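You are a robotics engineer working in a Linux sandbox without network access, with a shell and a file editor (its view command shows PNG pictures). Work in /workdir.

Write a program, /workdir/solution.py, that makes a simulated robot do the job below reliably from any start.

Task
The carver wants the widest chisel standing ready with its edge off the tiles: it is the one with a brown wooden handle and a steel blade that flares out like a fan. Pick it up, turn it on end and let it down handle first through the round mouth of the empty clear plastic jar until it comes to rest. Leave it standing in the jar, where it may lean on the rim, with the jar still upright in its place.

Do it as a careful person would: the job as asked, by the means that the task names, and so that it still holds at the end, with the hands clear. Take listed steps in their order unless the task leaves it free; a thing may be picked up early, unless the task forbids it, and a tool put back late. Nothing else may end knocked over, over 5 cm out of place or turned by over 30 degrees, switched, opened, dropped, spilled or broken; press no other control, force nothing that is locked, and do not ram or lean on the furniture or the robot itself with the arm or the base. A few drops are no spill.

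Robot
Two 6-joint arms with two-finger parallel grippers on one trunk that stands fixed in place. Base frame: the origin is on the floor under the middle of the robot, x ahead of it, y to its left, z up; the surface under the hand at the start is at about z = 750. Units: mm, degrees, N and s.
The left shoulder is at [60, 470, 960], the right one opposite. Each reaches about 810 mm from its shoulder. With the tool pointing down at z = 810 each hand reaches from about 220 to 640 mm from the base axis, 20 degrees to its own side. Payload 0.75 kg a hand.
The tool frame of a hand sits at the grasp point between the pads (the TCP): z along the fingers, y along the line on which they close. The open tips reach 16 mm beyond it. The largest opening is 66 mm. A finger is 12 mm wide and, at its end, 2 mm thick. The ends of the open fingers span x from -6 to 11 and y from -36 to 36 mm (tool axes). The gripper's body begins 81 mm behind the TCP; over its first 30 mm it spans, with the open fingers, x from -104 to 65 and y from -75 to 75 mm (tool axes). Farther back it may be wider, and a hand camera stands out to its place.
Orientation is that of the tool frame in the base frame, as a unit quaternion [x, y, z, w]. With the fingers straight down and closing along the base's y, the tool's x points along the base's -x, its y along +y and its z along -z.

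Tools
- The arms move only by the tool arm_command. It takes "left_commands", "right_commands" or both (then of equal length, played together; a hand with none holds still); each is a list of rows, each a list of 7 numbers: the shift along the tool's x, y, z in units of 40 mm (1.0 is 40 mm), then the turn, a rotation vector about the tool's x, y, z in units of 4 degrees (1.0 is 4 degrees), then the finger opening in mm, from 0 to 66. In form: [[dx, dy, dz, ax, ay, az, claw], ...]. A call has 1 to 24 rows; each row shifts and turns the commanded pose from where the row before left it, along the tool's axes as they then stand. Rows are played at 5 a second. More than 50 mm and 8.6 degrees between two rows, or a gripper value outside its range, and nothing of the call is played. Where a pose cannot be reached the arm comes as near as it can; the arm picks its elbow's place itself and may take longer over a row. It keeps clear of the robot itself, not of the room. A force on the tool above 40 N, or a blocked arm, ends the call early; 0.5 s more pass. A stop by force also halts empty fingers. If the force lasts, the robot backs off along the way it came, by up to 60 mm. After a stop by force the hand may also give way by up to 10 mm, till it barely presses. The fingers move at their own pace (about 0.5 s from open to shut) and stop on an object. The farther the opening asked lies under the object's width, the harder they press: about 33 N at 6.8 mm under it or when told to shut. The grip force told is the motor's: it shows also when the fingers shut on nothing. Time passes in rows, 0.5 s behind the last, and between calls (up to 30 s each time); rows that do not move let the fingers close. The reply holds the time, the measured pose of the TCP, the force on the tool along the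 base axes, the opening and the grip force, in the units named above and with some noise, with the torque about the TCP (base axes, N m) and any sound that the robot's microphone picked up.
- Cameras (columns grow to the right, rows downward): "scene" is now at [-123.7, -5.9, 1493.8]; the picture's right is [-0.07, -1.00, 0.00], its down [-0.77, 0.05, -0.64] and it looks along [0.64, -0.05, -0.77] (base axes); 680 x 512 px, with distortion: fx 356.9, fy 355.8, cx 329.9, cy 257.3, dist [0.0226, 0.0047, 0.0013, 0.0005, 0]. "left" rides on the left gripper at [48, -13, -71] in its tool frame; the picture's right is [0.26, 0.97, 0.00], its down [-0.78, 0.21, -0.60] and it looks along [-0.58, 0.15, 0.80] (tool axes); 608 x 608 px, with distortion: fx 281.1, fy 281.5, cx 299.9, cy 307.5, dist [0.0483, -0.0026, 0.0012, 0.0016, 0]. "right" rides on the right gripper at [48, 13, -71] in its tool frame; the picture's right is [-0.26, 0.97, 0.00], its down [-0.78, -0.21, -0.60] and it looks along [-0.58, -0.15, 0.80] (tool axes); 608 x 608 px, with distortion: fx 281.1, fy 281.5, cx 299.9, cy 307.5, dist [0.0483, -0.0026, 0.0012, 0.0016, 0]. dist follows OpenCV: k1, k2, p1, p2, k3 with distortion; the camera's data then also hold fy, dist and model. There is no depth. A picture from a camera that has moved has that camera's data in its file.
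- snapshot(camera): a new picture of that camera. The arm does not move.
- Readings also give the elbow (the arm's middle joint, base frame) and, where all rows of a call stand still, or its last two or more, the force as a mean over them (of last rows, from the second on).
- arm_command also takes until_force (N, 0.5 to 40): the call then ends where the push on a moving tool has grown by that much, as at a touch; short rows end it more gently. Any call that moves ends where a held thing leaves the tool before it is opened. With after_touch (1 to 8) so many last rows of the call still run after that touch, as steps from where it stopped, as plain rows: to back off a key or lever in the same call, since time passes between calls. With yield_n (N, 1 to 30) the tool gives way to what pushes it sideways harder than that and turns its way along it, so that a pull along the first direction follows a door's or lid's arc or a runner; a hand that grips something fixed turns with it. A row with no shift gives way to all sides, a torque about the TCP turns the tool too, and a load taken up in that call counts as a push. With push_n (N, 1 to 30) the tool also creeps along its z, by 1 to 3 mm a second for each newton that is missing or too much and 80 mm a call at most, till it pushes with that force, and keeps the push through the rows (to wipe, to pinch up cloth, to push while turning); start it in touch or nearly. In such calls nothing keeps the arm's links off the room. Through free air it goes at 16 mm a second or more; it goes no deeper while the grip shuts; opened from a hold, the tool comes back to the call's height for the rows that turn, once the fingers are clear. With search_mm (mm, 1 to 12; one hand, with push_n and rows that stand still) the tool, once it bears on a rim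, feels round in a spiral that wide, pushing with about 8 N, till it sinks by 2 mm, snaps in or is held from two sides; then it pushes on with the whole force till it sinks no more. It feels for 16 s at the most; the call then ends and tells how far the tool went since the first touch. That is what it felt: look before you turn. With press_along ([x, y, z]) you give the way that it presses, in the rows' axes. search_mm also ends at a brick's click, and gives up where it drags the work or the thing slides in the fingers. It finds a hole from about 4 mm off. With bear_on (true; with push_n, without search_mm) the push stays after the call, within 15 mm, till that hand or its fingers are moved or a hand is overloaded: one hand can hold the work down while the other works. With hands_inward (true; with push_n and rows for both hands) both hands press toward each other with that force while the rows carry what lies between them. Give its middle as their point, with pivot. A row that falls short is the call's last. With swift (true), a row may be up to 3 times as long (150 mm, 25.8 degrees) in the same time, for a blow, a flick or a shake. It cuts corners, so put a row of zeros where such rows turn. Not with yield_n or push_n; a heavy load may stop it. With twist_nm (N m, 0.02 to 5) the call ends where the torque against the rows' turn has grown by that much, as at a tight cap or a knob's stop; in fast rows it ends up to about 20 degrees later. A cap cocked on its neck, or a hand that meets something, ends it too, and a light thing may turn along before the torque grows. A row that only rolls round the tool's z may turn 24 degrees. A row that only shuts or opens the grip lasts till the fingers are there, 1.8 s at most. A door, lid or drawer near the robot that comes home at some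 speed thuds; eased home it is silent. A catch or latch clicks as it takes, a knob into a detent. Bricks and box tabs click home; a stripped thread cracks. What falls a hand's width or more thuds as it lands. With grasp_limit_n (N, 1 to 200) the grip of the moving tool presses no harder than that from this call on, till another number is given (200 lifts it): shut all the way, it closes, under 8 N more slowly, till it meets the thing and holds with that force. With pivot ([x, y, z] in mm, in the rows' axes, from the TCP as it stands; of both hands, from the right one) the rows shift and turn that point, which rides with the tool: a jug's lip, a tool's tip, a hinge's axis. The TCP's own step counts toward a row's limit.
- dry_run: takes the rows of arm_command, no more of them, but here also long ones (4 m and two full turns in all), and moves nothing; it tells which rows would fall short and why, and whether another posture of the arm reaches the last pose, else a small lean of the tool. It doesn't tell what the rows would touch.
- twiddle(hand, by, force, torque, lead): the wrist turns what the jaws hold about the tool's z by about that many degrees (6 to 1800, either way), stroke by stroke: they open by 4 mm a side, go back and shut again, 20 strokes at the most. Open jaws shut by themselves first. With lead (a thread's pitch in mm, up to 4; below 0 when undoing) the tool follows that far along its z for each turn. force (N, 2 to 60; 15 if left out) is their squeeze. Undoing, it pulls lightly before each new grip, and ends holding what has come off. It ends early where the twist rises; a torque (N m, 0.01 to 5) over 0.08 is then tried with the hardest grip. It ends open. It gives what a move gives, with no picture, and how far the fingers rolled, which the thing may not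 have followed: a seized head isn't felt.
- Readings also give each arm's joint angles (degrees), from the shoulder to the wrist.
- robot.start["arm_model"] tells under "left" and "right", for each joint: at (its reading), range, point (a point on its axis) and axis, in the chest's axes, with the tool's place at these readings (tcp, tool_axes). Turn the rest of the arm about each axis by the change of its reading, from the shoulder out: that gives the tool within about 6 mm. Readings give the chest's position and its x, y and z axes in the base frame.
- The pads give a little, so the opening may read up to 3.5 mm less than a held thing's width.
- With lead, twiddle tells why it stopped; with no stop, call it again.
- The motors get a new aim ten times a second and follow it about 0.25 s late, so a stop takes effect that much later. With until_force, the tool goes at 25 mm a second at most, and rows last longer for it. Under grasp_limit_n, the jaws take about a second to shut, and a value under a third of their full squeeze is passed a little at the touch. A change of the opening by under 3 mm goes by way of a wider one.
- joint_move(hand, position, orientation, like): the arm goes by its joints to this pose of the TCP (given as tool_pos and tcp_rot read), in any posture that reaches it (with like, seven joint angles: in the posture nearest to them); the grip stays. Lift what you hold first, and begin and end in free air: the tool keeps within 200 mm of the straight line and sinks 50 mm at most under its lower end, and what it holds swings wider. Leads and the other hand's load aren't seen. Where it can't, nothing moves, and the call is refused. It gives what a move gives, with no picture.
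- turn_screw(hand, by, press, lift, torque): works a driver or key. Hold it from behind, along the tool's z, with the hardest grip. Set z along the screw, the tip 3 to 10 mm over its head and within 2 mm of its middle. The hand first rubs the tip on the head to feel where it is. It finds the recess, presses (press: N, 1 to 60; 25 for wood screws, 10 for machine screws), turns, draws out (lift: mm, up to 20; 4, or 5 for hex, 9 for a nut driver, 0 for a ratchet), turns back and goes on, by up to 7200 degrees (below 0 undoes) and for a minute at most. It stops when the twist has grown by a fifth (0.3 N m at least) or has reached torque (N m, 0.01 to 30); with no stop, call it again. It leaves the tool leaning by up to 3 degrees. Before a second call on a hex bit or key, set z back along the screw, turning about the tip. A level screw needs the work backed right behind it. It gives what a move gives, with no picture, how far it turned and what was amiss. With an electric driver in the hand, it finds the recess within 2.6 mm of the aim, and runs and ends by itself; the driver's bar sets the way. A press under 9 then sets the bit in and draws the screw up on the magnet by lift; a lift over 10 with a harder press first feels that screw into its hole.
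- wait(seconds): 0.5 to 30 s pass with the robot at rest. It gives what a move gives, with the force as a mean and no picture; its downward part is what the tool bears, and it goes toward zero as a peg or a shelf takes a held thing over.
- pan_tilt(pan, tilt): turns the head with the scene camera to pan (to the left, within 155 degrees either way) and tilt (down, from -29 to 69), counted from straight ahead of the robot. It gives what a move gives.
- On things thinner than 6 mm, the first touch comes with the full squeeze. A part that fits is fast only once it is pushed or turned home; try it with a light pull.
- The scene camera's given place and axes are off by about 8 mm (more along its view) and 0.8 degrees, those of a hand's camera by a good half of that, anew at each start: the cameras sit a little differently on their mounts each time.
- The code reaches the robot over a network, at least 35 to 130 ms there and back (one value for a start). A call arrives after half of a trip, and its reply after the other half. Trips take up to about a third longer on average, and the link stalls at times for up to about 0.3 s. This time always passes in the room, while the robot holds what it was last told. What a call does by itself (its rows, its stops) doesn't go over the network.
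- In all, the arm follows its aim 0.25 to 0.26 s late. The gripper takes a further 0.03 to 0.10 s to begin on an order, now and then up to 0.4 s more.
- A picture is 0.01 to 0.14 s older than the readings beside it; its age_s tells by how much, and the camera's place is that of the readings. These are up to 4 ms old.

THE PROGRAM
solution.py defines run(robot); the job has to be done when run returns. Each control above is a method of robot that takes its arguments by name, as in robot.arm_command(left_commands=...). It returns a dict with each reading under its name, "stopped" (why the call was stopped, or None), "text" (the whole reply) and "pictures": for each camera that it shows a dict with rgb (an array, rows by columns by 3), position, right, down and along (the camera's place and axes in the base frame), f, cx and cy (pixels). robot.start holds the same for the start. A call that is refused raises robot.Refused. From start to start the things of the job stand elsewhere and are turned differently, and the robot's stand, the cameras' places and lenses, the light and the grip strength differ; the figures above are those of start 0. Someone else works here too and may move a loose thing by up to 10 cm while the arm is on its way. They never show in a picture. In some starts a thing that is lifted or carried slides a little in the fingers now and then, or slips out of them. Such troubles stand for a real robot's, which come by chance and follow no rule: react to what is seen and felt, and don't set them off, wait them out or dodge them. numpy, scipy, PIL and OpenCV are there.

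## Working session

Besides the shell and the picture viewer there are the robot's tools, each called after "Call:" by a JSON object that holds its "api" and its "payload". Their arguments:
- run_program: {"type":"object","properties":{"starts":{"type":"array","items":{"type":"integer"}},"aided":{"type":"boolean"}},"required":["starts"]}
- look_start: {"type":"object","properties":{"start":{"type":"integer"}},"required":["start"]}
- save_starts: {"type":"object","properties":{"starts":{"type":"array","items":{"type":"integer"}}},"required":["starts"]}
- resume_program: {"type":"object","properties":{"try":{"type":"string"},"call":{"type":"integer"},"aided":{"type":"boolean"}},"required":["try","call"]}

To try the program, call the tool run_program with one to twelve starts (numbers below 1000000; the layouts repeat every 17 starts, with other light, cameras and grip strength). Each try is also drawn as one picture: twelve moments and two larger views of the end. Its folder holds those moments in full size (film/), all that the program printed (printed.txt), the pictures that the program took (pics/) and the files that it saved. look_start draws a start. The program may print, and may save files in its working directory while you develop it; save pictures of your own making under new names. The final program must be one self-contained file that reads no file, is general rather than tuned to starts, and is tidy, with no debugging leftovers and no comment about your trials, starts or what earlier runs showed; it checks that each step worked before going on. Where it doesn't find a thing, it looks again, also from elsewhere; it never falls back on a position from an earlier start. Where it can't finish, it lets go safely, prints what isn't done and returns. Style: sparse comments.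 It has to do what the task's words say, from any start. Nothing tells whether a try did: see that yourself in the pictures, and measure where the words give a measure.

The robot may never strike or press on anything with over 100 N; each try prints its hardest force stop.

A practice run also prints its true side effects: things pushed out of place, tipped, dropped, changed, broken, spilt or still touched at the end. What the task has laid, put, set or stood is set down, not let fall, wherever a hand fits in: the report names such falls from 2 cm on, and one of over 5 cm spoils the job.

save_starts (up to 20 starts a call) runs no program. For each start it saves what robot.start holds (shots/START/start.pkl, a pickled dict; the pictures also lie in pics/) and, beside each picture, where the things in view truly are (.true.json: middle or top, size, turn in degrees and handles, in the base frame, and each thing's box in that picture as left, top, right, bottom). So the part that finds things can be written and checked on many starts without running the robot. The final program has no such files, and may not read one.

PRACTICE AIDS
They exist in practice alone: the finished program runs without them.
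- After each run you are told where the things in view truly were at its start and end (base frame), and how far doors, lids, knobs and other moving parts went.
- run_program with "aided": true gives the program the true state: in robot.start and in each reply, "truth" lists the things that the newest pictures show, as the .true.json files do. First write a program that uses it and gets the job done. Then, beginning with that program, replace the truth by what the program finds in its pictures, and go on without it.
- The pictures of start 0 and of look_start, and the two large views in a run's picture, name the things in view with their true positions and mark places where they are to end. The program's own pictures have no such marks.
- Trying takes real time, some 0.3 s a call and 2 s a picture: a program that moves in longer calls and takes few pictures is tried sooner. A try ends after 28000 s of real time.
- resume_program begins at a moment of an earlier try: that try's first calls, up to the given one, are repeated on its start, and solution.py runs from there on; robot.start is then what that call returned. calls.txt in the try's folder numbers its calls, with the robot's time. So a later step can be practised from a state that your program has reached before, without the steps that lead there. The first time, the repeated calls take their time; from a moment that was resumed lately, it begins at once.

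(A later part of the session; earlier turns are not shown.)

View /workdir/m0.png

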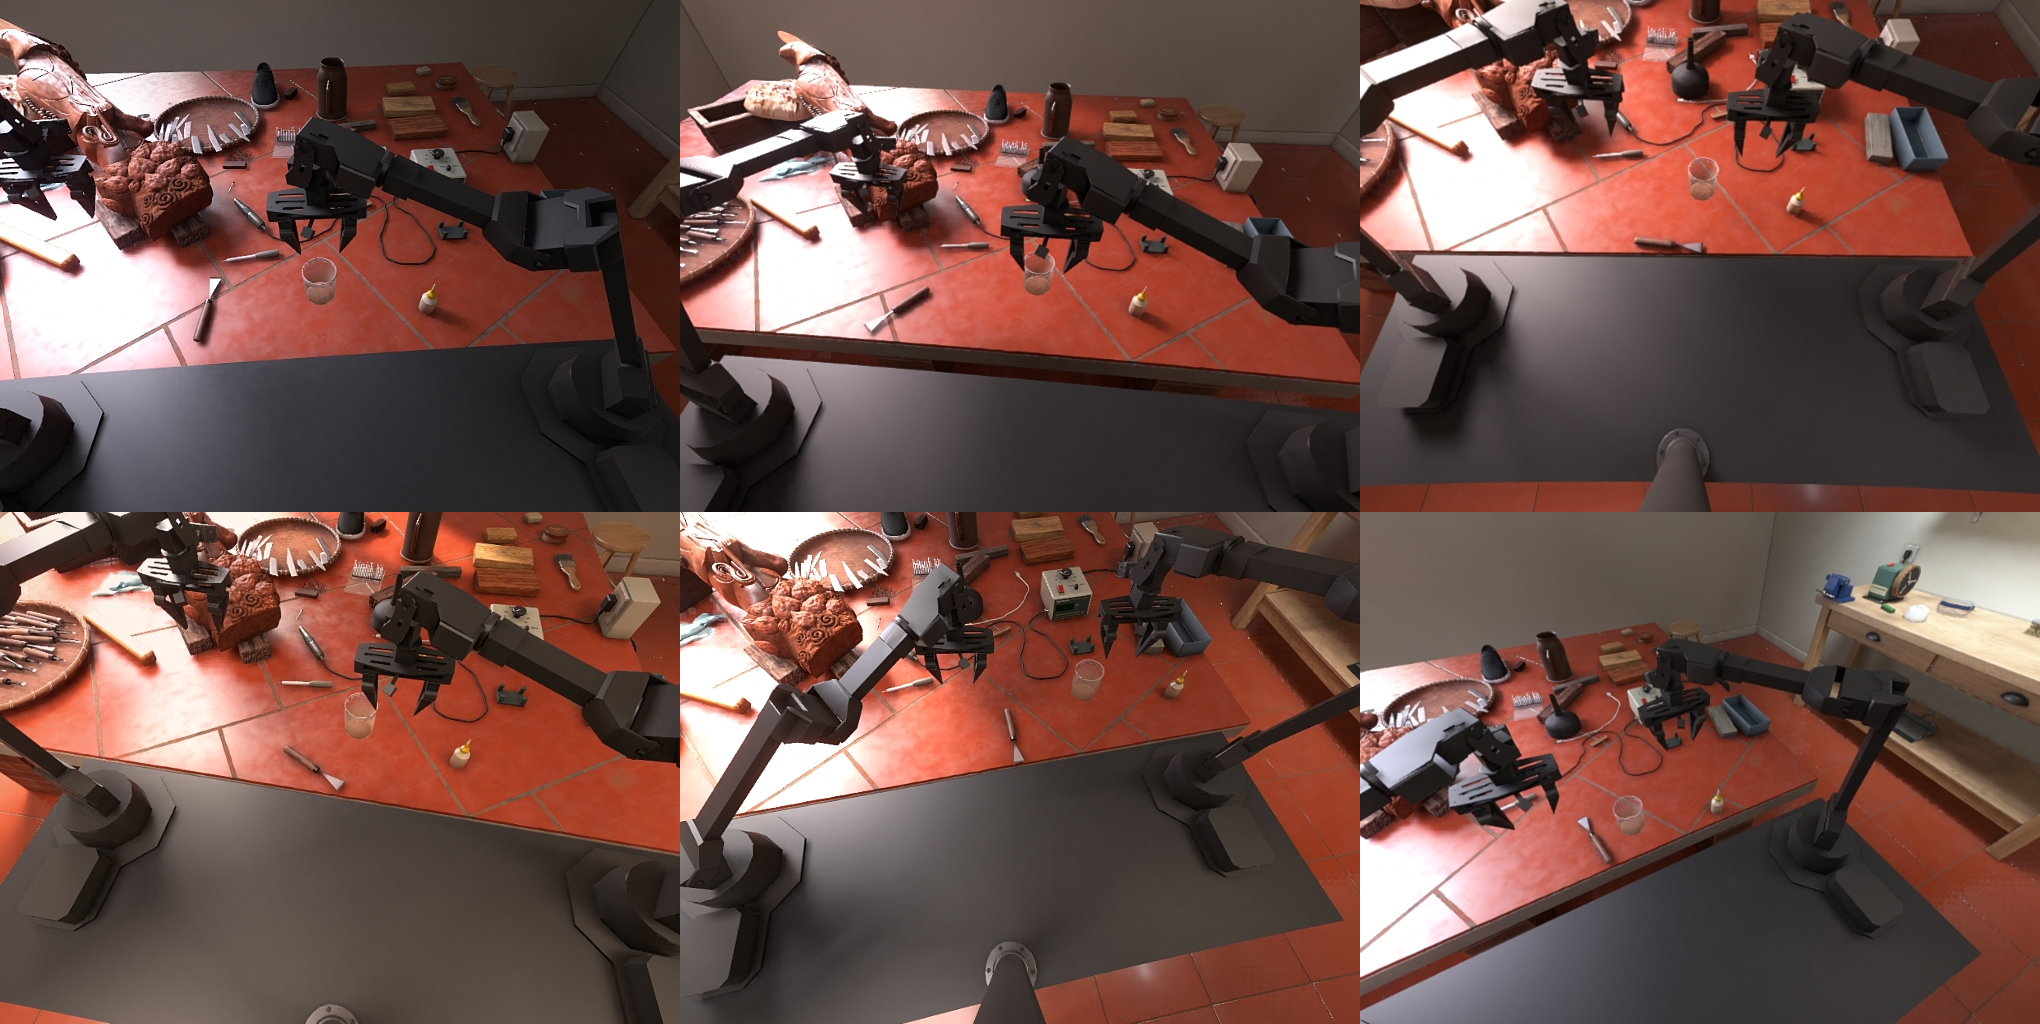

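View /workdir/m1.png

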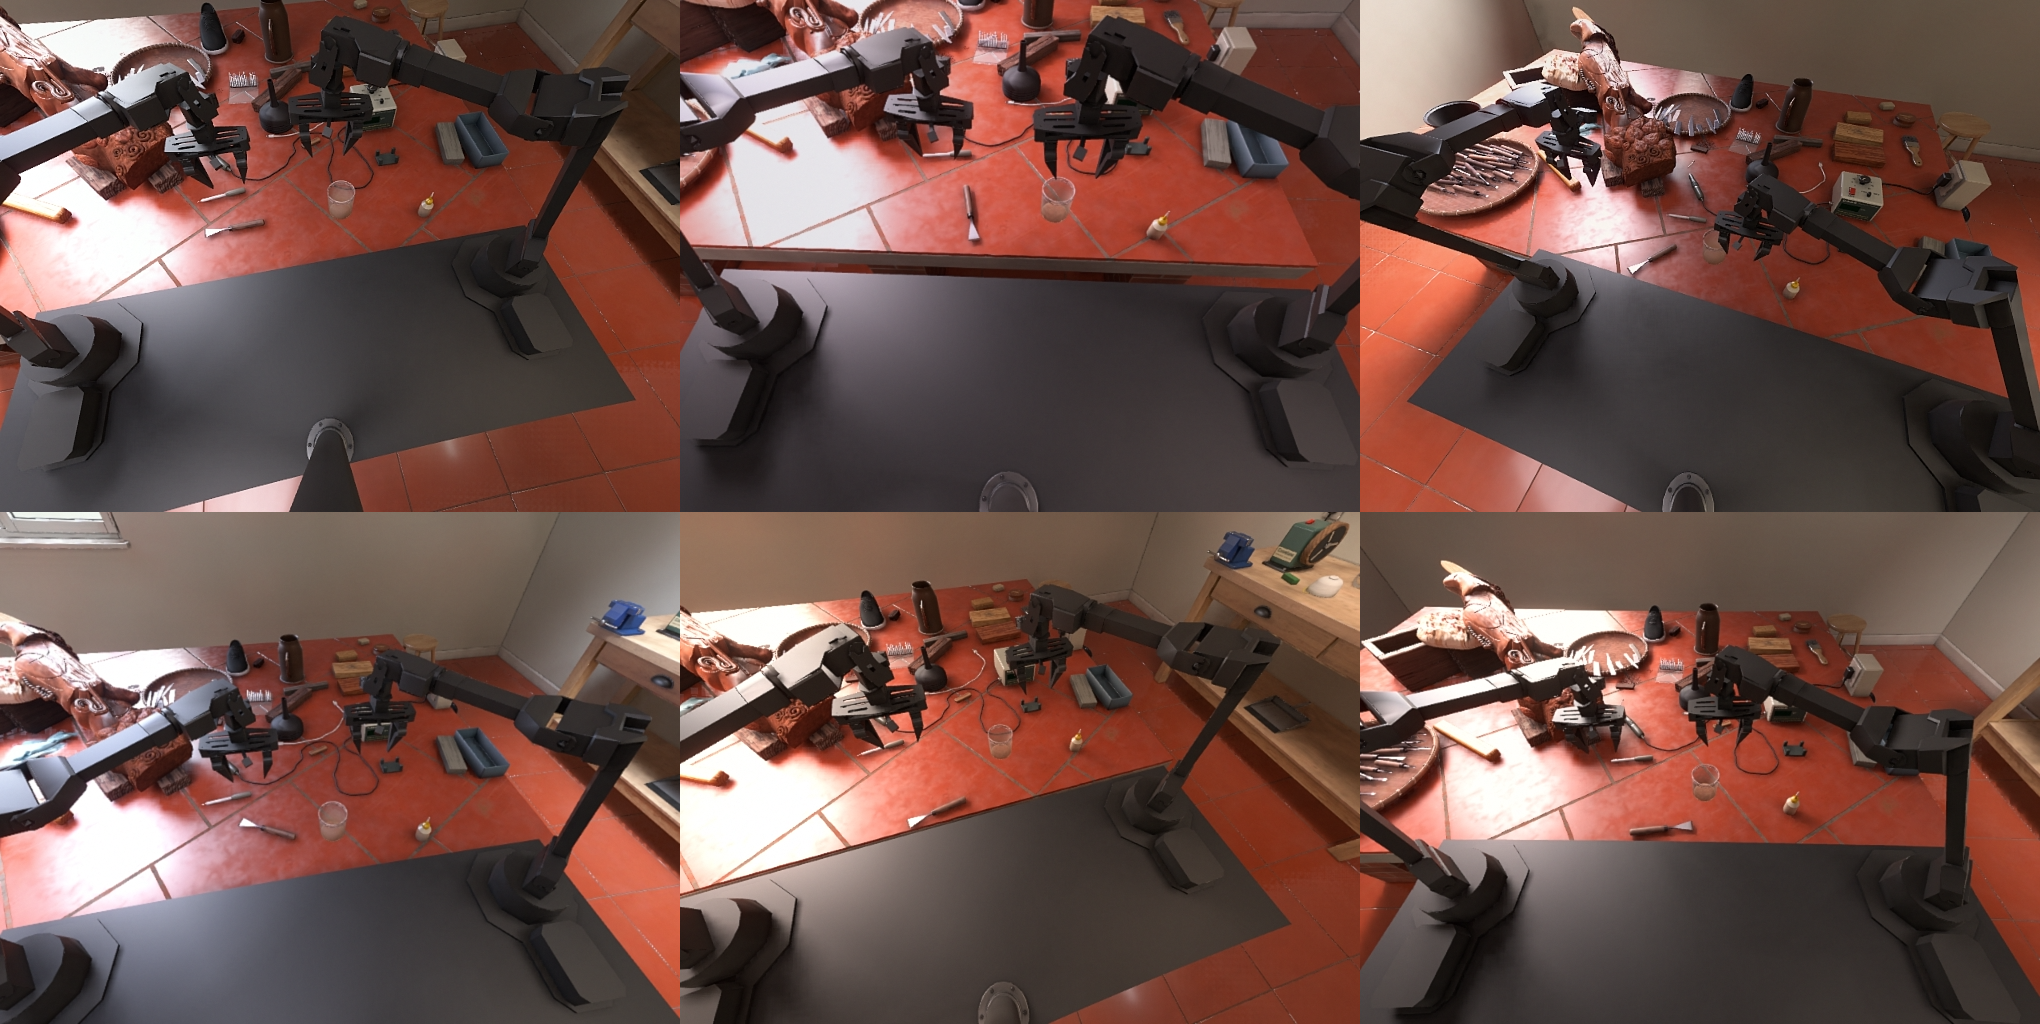

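View /workdir/m2.png

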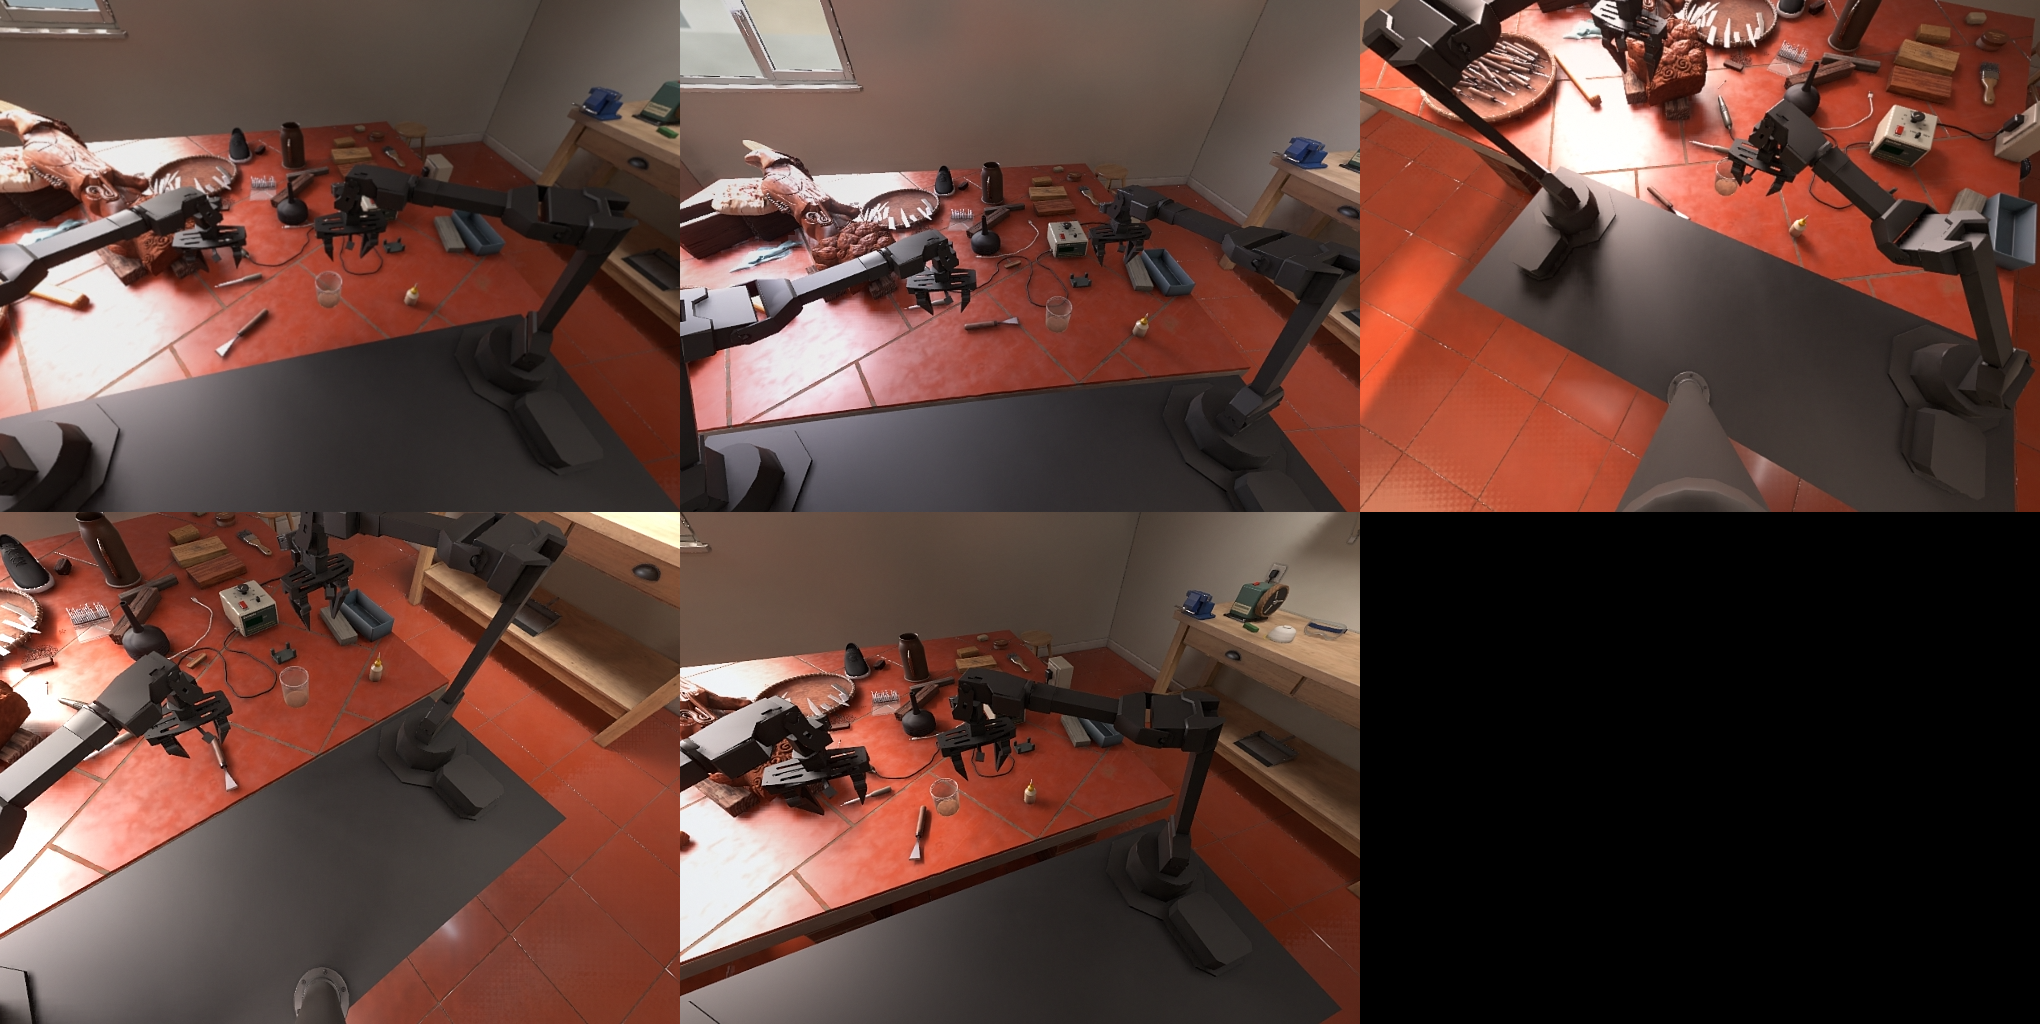

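```bash
cd /workdir && python3 -c "
from PIL import Image
import json
tiles=[]
for i in range(17):
    for c in ['left','right']:
        t=json.load(open(f'shots/{i}/pics/000_{c}.true.json'))
        for th in t['things']:
            if 'chisel' in th['name'] and 'box' in th:
                b=th['box']
                if b[0]>0 and b[1]>0 and b[2]<608 and b[3]<608:
                    cx,cy=(b[0]+b[2])//2,(b[1]+b[3])//2
                    print(i,c,b)
                    tiles.append(Image.open(f'shots/{i}/pics/000_{c}.png').crop((cx-120,cy-120,cx+120,cy+120)).resize((480,480),Image.LANCZOS))
M=Image.new('RGB',(480*4,480*2))
for j,im in enumerate(tiles[:8]): M.paste(im,((j%4)*480,(j//4)*480))
M.save('m0.png')
"
```

```text
3 right [380, 42, 593, 130]
5 left [210, 128, 238, 268]
5 right [535, 3, 584, 210]
6 left [268, 213, 423, 265]
7 left [213, 37, 264, 255]
7 right [482, 133, 516, 235]
9 left [208, 89, 351, 232]
10 left [204, 102, 372, 142]
13 left [67, 197, 256, 258]
15 left [219, 100, 303, 302]
16 left [179, 121, 248, 235]
16 right [451, 109, 518, 212]
```

View /workdir/m0.png

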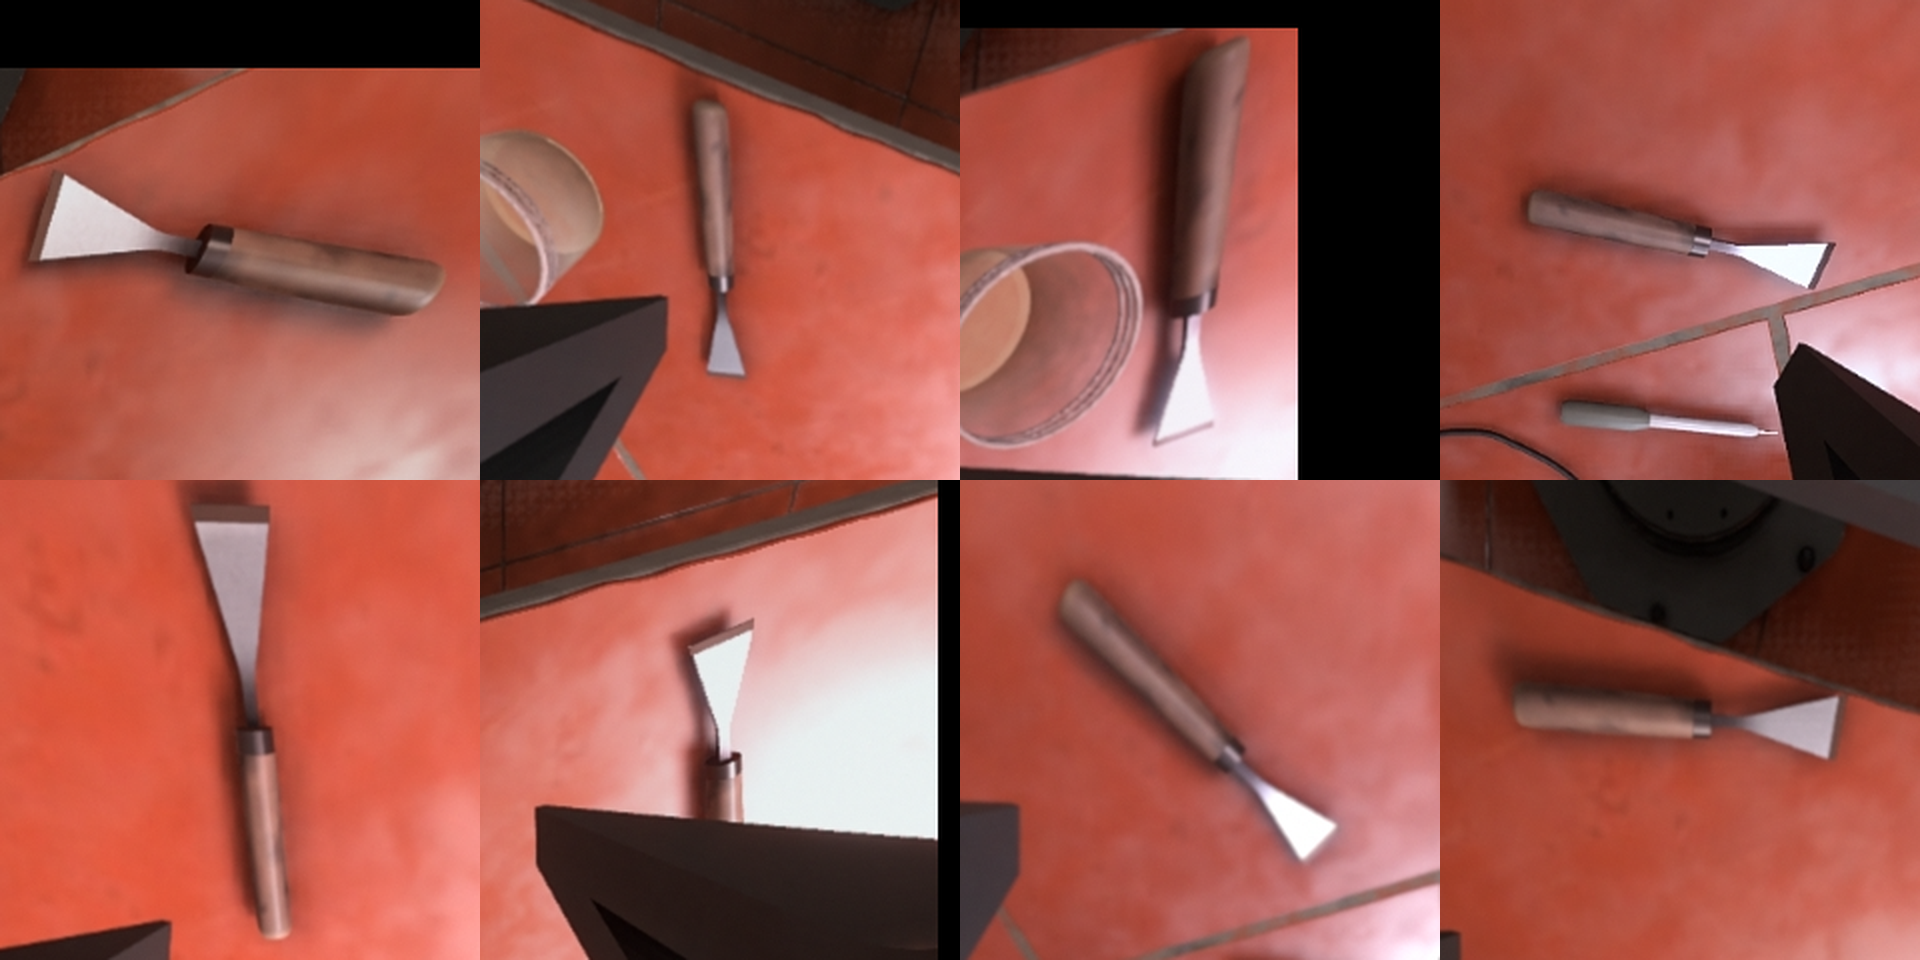

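```bash
mkdir -p /workdir/dev && cd /workdir/dev && cat > base.py <<'EOF'
import numpy as np, cv2
from scipy.spatial.transform import Rotation as Rot
def Rz(a):
    c,s=np.cos(np.radians(a)),np.sin(np.radians(a)); return np.array([[c,-s,0],[s,c,0],[0,0,1.]])
def Ry(a):
    c,s=np.cos(np.radians(a)),np.sin(np.radians(a)); return np.array([[c,0,s],[0,1,0],[-s,0,c]])
def Rx(a):
    c,s=np.cos(np.radians(a)),np.sin(np.radians(a)); return np.array([[1,0,0],[0,c,-s],[0,s,c]])
SH={'left':np.array([60,470,960.]),'right':np.array([60,-470,960.])}
SG={'left':-1,'right':1}
L1,L2,L3,OFF=305.8,300.0,199.7,11.2
LO=np.array([-175,-104,2,-175,-105,-175.]); HI=np.array([175,70,178,175,126,175.])
def fk(h,q):
    s=SG[h]; A=Rz(s*q[0])
    e=SH[h]+A@Ry(q[1]+OFF)[:,2]*L1
    B=A@Ry(q[1]+q[2]); w=e+B[:,2]*L2
    R=B@Rz(s*q[3])@Ry(q[4])@Rz(s*q[5])
    return w+R[:,2]*L3,R,e,w
def ik(h,p,R):
    s=SG[h]; w=p-R[:,2]*L3-SH[h]
    a=np.degrees(np.arctan2(w[1],w[0])); r=np.hypot(w[0],w[1]); d=np.hypot(r,w[2])
    c=(d*d-L1*L1-L2*L2)/(2*L1*L2)
    if abs(c)>1: return []
    b=np.degrees(np.arccos(c))
    up=np.degrees(np.arctan2(r,w[2])-np.arctan2(L2*np.sin(np.radians(b)),L1+L2*c))
    q2=up-OFF; q3=b+OFF
    M=(Rz(a)@Ry(q2+q3)).T@R
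    out=[]
    for g in (1,-1):
        q5=g*np.degrees(np.arccos(np.clip(M[2,2],-1,1)))
        q4=np.degrees(np.arctan2(g*M[1,2],g*M[0,2])); q6=np.degrees(np.arctan2(g*M[2,1],-g*M[2,0]))
        out.append(np.array([s*a,q2,q3,s*q4,q5,s*q6]))
    return out
def q6(r,h):
    q=np.array(r[h+'_joint angles']); return q[[0,1,3,4,5,6]]
class Cam:
    def __init__(s,p):
        s.p=np.array(p['position'],float); R=np.array([p['right'],p['down'],p['along']],float).T
        u,_,v=np.linalg.svd(R); s.R=u@v
        s.f=np.array([p['f'],p.get('fy',p['f'])]); s.c=np.array([p['cx'],p['cy']]); s.d=np.array(p.get('dist',[0]*5),float)
        s.rgb=p.get('rgb')
    def proj(s,P):
        Q=(np.asarray(P,float)-s.p)@s.R
        z=np.maximum(Q[...,2],1e-3); x=Q[...,0]/z; y=Q[...,1]/z
        r2=np.minimum(x*x+y*y,6); k=1+s.d[0]*r2+s.d[1]*r2*r2+s.d[4]*r2**3
        xd=x*k+2*s.d[2]*x*y+s.d[3]*(r2+2*x*x); yd=y*k+s.d[2]*(r2+2*y*y)+2*s.d[3]*x*y
        return np.stack([xd*s.f[0]+s.c[0],yd*s.f[1]+s.c[1]],-1)
    def ray(s,uv):
        uv=np.asarray(uv,float)
        K=np.array([[s.f[0],0,s.c[0]],[0,s.f[1],s.c[1]],[0,0,1]])
        n=cv2.undistortPoints(uv.reshape(-1,1,2),K,s.d).reshape(uv.shape)
        d=np.concatenate([n,np.ones(uv.shape[:-1]+(1,))],-1)@s.R.T
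        return d/np.linalg.norm(d,axis=-1,keepdims=True)
    def hit(s,uv,z):
        d=s.ray(uv); return s.p+d*((z-s.p[2])/d[...,2])[...,None]
    def sample(s,P,img=None):
        uv=s.proj(P).astype(np.float32)
        return cv2.remap(s.rgb if img is None else img,uv[...,0],uv[...,1],cv2.INTER_CUBIC)
EOF
cat > t1.py <<'EOF'
from base import *
import pickle,json
from PIL import Image
tiles=[]
for i in range(17):
    s=pickle.load(open(f'../shots/{i}/start.pkl','rb'))
    for h in SH:
        p,R,e,w=fk(h,q6(s,h))
        if i<3: print(h,p-s[h+'_tool_pos'],Rot.from_matrix(R.T@Rot.from_quat(s[h+'_tcp_rot']).as_matrix()).as_rotvec(degrees=True),ik(h,p,R)[0]-q6(s,h))
    if i in (5,6,7,9,10,13,15):
        t=[x for x in json.load(open(f'../shots/{i}/pics/000_left.true.json'))['things'] if 'chisel' in x['name']][0]
        c=Cam(s['pictures']['left'])
        X,Y=np.meshgrid(np.arange(-130,130,.2),np.arange(-40,40,.4/2))
        P=np.stack([X,Y,0*X],-1)@Rz(t['yaw']).T+t['centre']
        im=c.sample(P)
        for k in range(0,1300,50): im[:8,k]=255
        tiles.append(im[70:330])
Image.fromarray(np.vstack(tiles[:6])).resize((1040,1248)).save('../m0.png')
EOF
python3 t1.py
```

```text
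left [-0.35652306  0.07048474  0.07371261] [ 0.03527951 -0.01652354  0.0051668 ] [-1.77635684e-15 -2.88657986e-15  0.00000000e+00  4.16333634e-17
  1.42108547e-14 -1.77635684e-15]
right [-0.31620751  0.06525324 -0.04858682] [ 0.01928602 -0.10665982  0.12029266] [ 0.00000000e+00 -3.55271368e-14  4.26325641e-14  7.63278329e-16
 -1.42108547e-14  7.10542736e-15]
left [-0.00134381  0.04644855 -0.32379615] [-0.00348994 -0.03689697 -0.11500257] [-3.55271368e-15  7.10542736e-15 -1.42108547e-14  2.49800181e-16
  0.00000000e+00 -1.77635684e-15]
right [-0.51846535 -0.07361861  0.74573945] [ 0.02147448 -0.10933944  0.09572983] [ 0.00000000e+00  1.42108547e-14  2.13162821e-14 -6.52256027e-16
 -2.84217094e-14  7.10542736e-15]
left [-0.16091675 -0.15278138 -0.1260076 ] [ 0.00815662 -0.06347841 -0.10022103] [ 0.00000000e+00 -3.55271368e-15  2.84217094e-14  8.76924005e-17
 -2.84217094e-14  0.00000000e+00]
right [-0.40225716 -0.04611909  0.51387999] [ 0.00650457 -0.00702878  0.1044903 ] [-1.42108547e-14  8.88178420e-15 -2.84217094e-14 -2.77555756e-16
  1.42108547e-14 -7.10542736e-15]
```

View /workdir/m0.png

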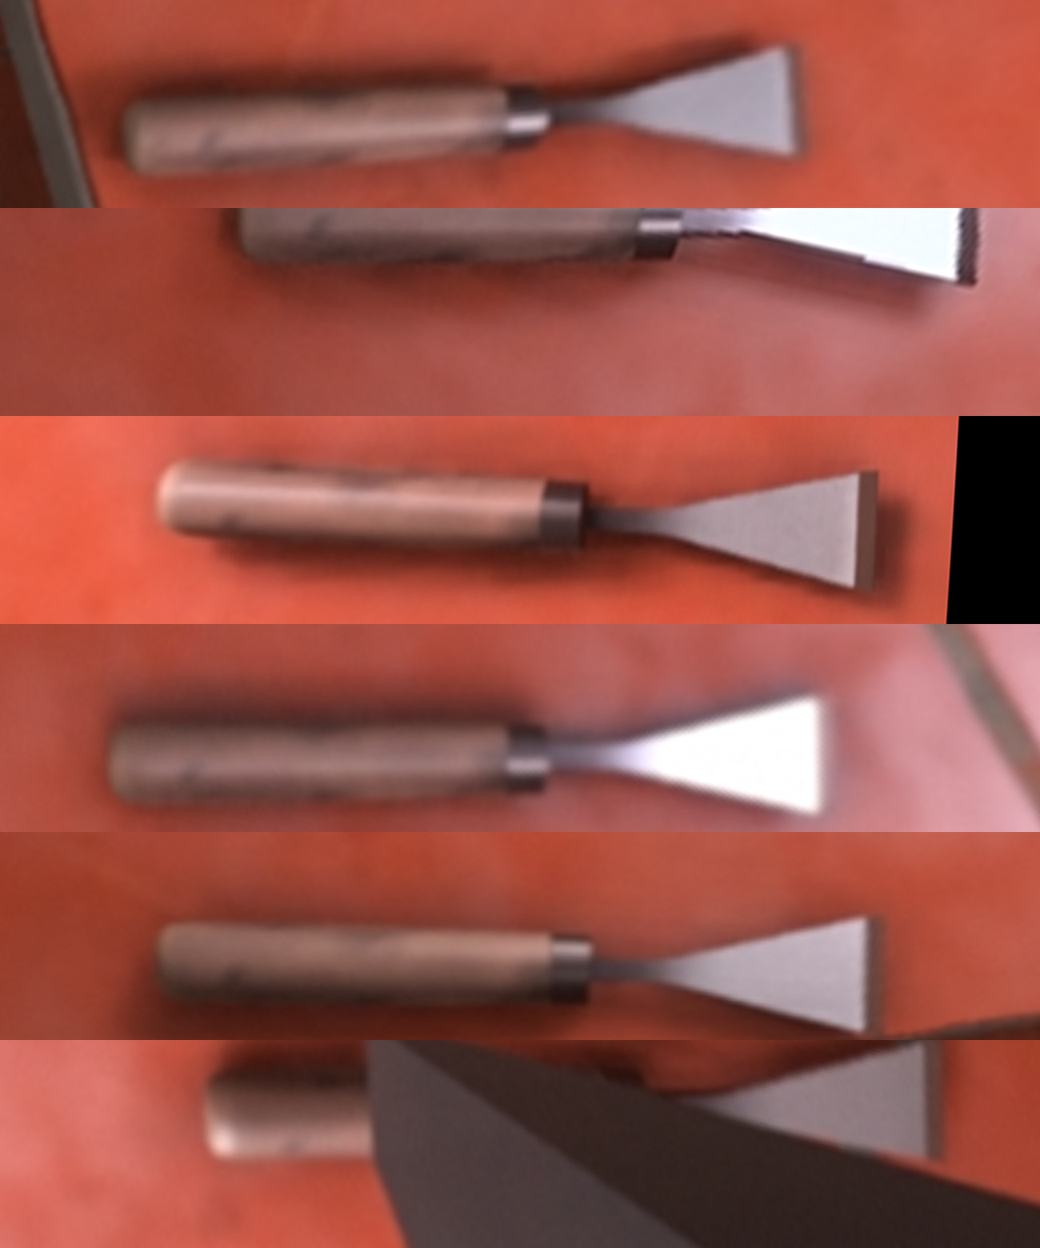

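```bash
cd /workdir/dev && cat > mv.py <<'EOF'
from base import *
import pickle
def pose(r,h): return np.array(r[h+'_tool_pos'],float),Rot.from_quat(r[h+'_tcp_rot']).as_matrix()
def rv(R): return Rot.from_matrix(R).as_rotvec(degrees=True)
class Arm:
    def __init__(s,robot,h):
        s.robot,s.h=robot,h; s.r=robot.start; s.p,s.R=pose(s.r,h); s.claw=66
    def rows(s,poses,claw=None,step=30,turn=6):
        if claw is not None: s.claw=claw
        rows=[]; p,R=s.p,s.R
        for p2,R2 in poses:
            p2=np.array(p2,float); w=rv(R.T@R2); n=max(1,int(np.ceil(max(np.linalg.norm(p2-p)/step,np.linalg.norm(w)/turn))))
            d=(p2-p)/n
            for i in range(n):
                rows.append([*map(float,R.T@d/40),*map(float,w/n/4),float(s.claw)])
                R=R@Rot.from_rotvec(w/n,degrees=True).as_matrix()
            p=p2
        s.p,s.R=p,R
        return rows
    def play(s,rows,**k):
        for i in range(0,len(rows),24):
            s.r=s.robot.arm_command(**{s.h+'_commands':rows[i:i+24]},**k)
            if s.r['stopped']: print('STOP',s.r['stopped']); break
        p,R=pose(s.r,s.h)
        print(s.h,'t',s.r['time'],'cmd',s.p.round(1),'err',(p-s.p).round(1),rv(R@s.R.T).round(1),'F',s.r[s.h+'_force'],'w',s.r[s.h+'_grip_width'],s.r[s.h+'_gripper_force'],'q',q6(s.r,s.h),list(s.r.get('pictures',{})))
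        return s.r
    def go(s,p,R=None,claw=None,step=30,turn=6,**k):
        return s.play(s.rows([(p,s.R if R is None else R)],claw,step,turn),**k)
    def goq(s,q,claw=None):
        q0=q6(s.r,s.h); n=int(np.abs(q-q0).max()/4)+1
        return s.play(s.rows([fk(s.h,q0+(q-q0)*(i+1)/n)[:2] for i in range(n)],claw,45,8))
def save(name,r): pickle.dump(r,open(name+'.pkl','wb'))
DOWN=Ry(180)
EOF
cat > ../solution.py <<'EOF'
import sys; sys.path.insert(0,'/workdir/dev')
from mv import *
def run(robot):
    L=Arm(robot,'left'); R=Arm(robot,'right')
    print(robot.start.keys())
    r=R.go([300,-60,1050],Rz(0)@DOWN)
    print(r['text']); print(r.keys())
    r=R.go([300,-60,1050],Rz(0)@DOWN)
    # left camera looks at right gripper from +y
    Rl=Rz(-90)@Ry(125)
    r=L.go([300,300,1100],Rz(-60)@Ry(140))
    r=L.go([300,140,1080],Rl)
    save('a',robot.snapshot(camera='left'))
    save('as',robot.snapshot(camera='scene'))
    R.go(R.p,Rz(90)@DOWN)
    save('b',robot.snapshot(camera='left'))
    R.go(R.p,Rz(90)@DOWN,claw=19)
    save('c',robot.snapshot(camera='left'))
    save('cr',robot.snapshot(camera='right'))
    save('cs',robot.snapshot(camera='scene'))
    r=robot.dry_run(right_commands=R.rows([([180,-60,800],DOWN)],step=1000,turn=1000)); print(r['text'])
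    r=robot.pan_tilt(pan=0,tilt=55); print(r['text'],r.keys())
    r=robot.wait(seconds=0.5); print(r['text'])
EOF
```

```text
(no output)
```

Call:
{"api": "run_program", "payload": {"starts": [0], "aided": true}}

```text
start 0: the program ran to its end; ended at 15 s after 15 calls; force stops 0; side effects: none; picture: runs/002_start0/film.png
truly, at the start (base frame, mm): extra wide flat chisel middle [356.0, 253.0, 759.0], turned -6.0 degrees; plastic jar top [380.0, -18.0, 753.0], turned -90.0 degrees; plastic jar middle [380.0, -18.0, 797.0], turned -90.0 degrees; glue bottle middle [320.0, -268.0, 799.0], turned -90.0 degrees; rough prop block middle [659.0, 549.0, 772.0], turned -143.0 degrees; rough prop block middle [689.0, 386.0, 772.0], turned -149.0 degrees; marking scriber middle [506.0, 163.0, 759.0], turned 98.0 degrees; wooden mallet middle [580.0, 744.0, 768.0], turned -119.0 degrees
truly, at the end (base frame, mm): extra wide flat chisel middle [356.0, 253.0, 759.0], turned -6.0 degrees; plastic jar top [380.0, -18.0, 753.0], turned -90.0 degrees; plastic jar middle [380.0, -18.0, 797.0], turned -90.0 degrees; glue bottle middle [320.0, -268.0, 799.0], turned -90.0 degrees; marking scriber middle [506.0, 163.0, 759.0], turned 98.0 degrees; handpiece cord middle [609.0, -179.0, 753.0]
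00.  140. 1080.] err [-0.4  4.6 -2.1] [ 1.  -0.5  0.1] F [-9.6, 7.6, -3.9] w 66.0 0.0 q [ 34.5 -11.6 115.3  55.1  54.  -80.9] []
right t 10.8 cmd [ 300.  -60. 1050.] err [  0.    1.1 -10. ] [-1.   0.8 -0.2] F [9.8, 15.8, 4.4] w 65.8 0.0 q [ 59.7  25.4  58.    0.2  97.9 -30.2] []
right t 12.4 cmd [ 300.  -60. 1050.] err [ 0.2  1.1 -9.7] [-1.   0.8  0.2] F [4.8, 9.1, -1.9] w 19.5 0.1 q [ 59.6  25.4  58.    0.2  97.8 -30.5] []
right hand would fall short: row 1 (row 1: the arm would meet the robot's body; short by 26.0 mm and 9.0 degrees; no clear posture reaches the last pose from here)
time: 14.0
left_tool_pos: [300.8, 142.6, 1079.6]
left_tcp_rot: [0.631, 0.628, -0.319, 0.326]
left_force: [-5.0, 5.6, -1.2]
left_torque: [0.14, -0.02, -0.06]
left_grip_width: 66.0
left_gripper_force: 0.0
left_joint angles: [34.6, -11.4, 0.0, 114.8, 55.3, 53.9, -80.9]
left_elbow: [58.3, 469.6, 1263.4]
right_tool_pos: [300.3, -58.8, 1040.8]
right_tcp_rot: [0.708, -0.706, 0.0, 0.01]
right_force: [4.6, 8.1, -0.7]
right_torque: [0.02, -0.07, -0.05]
right_grip_width: 19.5
right_gripper_force: 0.1
right_joint angles: [59.6, 25.4, 0.0, 58.0, 0.2, 97.8, -30.5]
right_elbow: [152.5, -312.2, 1206.0]
chest position: [-0.0, 0.1, 959.9]
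chest axes: [[1.0, 0.0, 0.0], [0.0, 1.0, 0.0], [0.0, 0.0, 1.0]]
head pan, tilt: [0.0, 54.9] dict_keys(['stopped', 'text', 'time', 'left_tool_pos', 'left_tcp_rot', 'left_force', 'left_torque', 'left_grip_width', 'left_gripper_force', 'left_joint angles', 'left_elbow', 'right_tool_pos', 'right_tcp_rot', 'right_force', 'right_torque', 'right_grip_width', 'right_gripper_force', 'right_joint angles', 'right_elbow', 'chest position', 'chest axes', 'head pan, tilt', 'truth', 'pictures'])
time: 15.2
left_tool_pos: [300.7, 142.3, 1079.5]
left_tcp_rot: [0.631, 0.628, -0.319, 0.326]
left_force: [-5.8, 4.6, -1.3]
left_mean force: [-5.96, 4.9, -1.27]
left_torque: [0.12, -0.01, -0.08]
left_grip_width: 66.0
left_gripper_force: 0.0
left_joint angles: [34.6, -11.4, 0.0, 114.8, 55.3, 53.9, -80.9]
left_elbow: [58.3, 469.6, 1263.4]
right_tool_pos: [300.3, -58.8, 1041.0]
right_tcp_rot: [0.707, -0.707, 0.0, 0.01]
right_force: [9.0, 15.6, 4.9]
right_mean force: [8.34, 15.16, 3.7]
right_torque: [-0.25, 0.01, 0.0]
right_grip_width: 19.5
right_gripper_force: 0.2
right_joint angles: [59.6, 25.3, 0.0, 58.0, 0.2, 97.8, -30.5]
right_elbow: [152.5, -312.2, 1206.0]
chest position: [-0.0, 0.1, 959.9]
chest axes: [[1.0, 0.0, 0.0], [0.0, 1.0, 0.0], [0.0, 0.0, 1.0]]
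head pan, tilt: [0.0, 54.9]
```

```bash
cd /workdir && ls -R runs/002_start0 | head -60; cat runs/002_start0/printed.txt | cut -c1-330 | head -40; cat runs/002_start0/calls.txt | cut -c1-200
```

```text
runs/002_start0:
a.pkl
as.pkl
b.pkl
c.pkl
calls.txt
cr.pkl
cs.pkl
film
film.png
pics
printed.txt
solution.py

runs/002_start0/film:
00_0s.png
01_0s.png
02_7s.png
03_7s.png
04_7s.png
05_7s.png
06_12s.png
07_12s.png
08_13s.png
09_13s.png
10_15s.png
11_15s.png

runs/002_start0/pics:
000_left.json
000_left.png
000_right.json
000_right.png
000_scene.json
000_scene.png
006_left.json
006_left.png
007_scene.json
007_scene.png
009_left.json
009_left.png
012_left.json
012_left.png
013_right.json
013_right.png
014_scene.json
014_scene.png
dict_keys(['stopped', 'text', 'time', 'left_tool_pos', 'left_tcp_rot', 'left_force', 'left_torque', 'left_grip_width', 'left_gripper_force', 'left_joint angles', 'left_elbow', 'right_tool_pos', 'right_tcp_rot', 'right_force', 'right_torque', 'right_grip_width', 'right_gripper_force', 'right_joint angles', 'right_elbow', 'chest p
right t 1.1 cmd [ 300.  -60. 1050.] err [  0.2   3.9 -10. ] [-1.1  0.8  0.1] F [12.4, 23.9, 7.6] w 65.8 0.1 q [59.8 26.1 56.9  0.2 98.4 59.7] []
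time: 1.1
left_tool_pos: [411.1, 440.3, 1030.7]
left_tcp_rot: [0.001, 1.0, 0.001, -0.005]
left_force: [-1.4, 0.9, -1.8]
left_torque: [0.0, -0.11, 0.02]
left_grip_width: 66.0
left_gripper_force: 0.2
left_joint angles: [4.9, -0.7, 0.0, 96.5, -0.1, 84.8, 4.8]
left_elbow: [114.1, 465.1, 1259.5]
right_tool_pos: [300.2, -56.1, 1040.0]
right_tcp_rot: [-0.001, 1.0, -0.01, -0.007]
right_force: [12.4, 23.9, 7.6]
right_torque: [-0.41, 0.15, -0.03]
right_grip_width: 65.8
right_gripper_force: 0.1
right_joint angles: [59.8, 26.1, 0.0, 56.9, 0.2, 98.4, 59.7]
right_elbow: [150.8, -309.0, 1201.2]
right joints allow a turn about the tool's z of: [110.0, -230.0]
chest position: [-0.0, 0.1, 959.9]
chest axes: [[1.0, 0.0, 0.0], [0.0, 1.0, 0.0], [0.0, 0.0, 1.0]]
head pan, tilt: [-4.1, 50.2]
dict_keys(['stopped', 'text', 'time', 'left_tool_pos', 'left_tcp_rot', 'left_force', 'left_torque', 'left_grip_width', 'left_gripper_force', 'left_joint angles', 'left_elbow', 'right_tool_pos', 'right_tcp_rot', 'right_force', 'right_torque', 'right_grip_width', 'right_gripper_force', 'right_joint angles', 'right_elbow', "right j
right t 1.9 cmd [ 300.  -60. 1050.] err [  0.1   3.1 -10.3] [-1.1  0.8  0.1] F [12.5, 24.1, 8.9] w 65.8 0.1 q [59.8 26.  57.1  0.2 98.3 59.6] []
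left t 5.0 cmd [ 300.  300. 1100.] err [ 1.7  0.6 -1.2] [0.9 0.4 0.2] F [11.8, -2.4, 7.1] w 66.0 0.1 q [ 18.9 -32.7 120.9  27.4  63.1 -47.1] []
left t 6.8 cmd [ 300.  140. 1080.] err [-0.4  4.6 -2.1] [ 1.  -0.5  0.1] F [-9.6, 7.6, -3.9] w 66.0 0.0 q [ 34.5 -11.6 115.3  55.1  54.  -80.9] []
right t 10.8 cmd [ 300.  -60. 1050.] err [  0.    1.1 -10. ] [-1.   0.8 -0.2] F [9.8, 15.8, 4.4] w 65.8 0.0 q [ 59.7  25.4  58.    0.2  97.9 -30.2] []
right t 12.4 cmd [ 300.  -60. 1050.] err [ 0.2  1.1 -9.7] [-1.   0.8  0.2] F [4.8, 9.1, -1.9] w 19.5 0.1 q [ 59.6  25.4  58.    0.2  97.8 -30.5] []
right hand would fall short: row 1 (row 1: the arm would meet the robot's body; short by 26.0 mm and 9.0 degrees; no clear posture reaches the last pose from here)
time: 14.0
left_tool_pos: [300.8, 142.6, 1079.6]
left_tcp_rot: [0.631, 0.628, -0.319, 0.326]
left_force: [-5.0, 5.6, -1.2]
left_torque: [0.14, -0.02, -0.06]
left_grip_width: 66.0
left_gripper_force: 0.0
left_joint angles: [34.6, -11.4, 0.0, 114.8, 55.3, 53.9, -80.9]
left_elbow: [58.3, 469.6, 1263.4]
right_tool_pos: [300.3, -58.8, 1040.8]
1 1.1 s arm_command
2 1.9 s arm_command
3 5.0 s arm_command
4 6.8 s arm_command
5 6.9 s snapshot
6 7.0 s snapshot
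7 10.8 s arm_command
8 11.0 s snapshot
9 12.4 s arm_command
10 12.5 s snapshot
11 12.6 s snapshot
12 12.8 s snapshot
13 12.9 s dry_run
14 14.0 s pan_tilt
15 15.2 s wait
```

```bash
cd /workdir && python3 -c "
from PIL import Image
M=Image.new('RGB',(608*3,608*2))
for j,n in enumerate(['006_left','009_left','012_left','013_right','007_scene','014_scene']):
    M.paste(Image.open(f'runs/002_start0/pics/{n}.png').crop((0,0,608,608)),((j%3)*608,(j//3)*608))
M.save('m0.png')"
```

```text
(no output)
```

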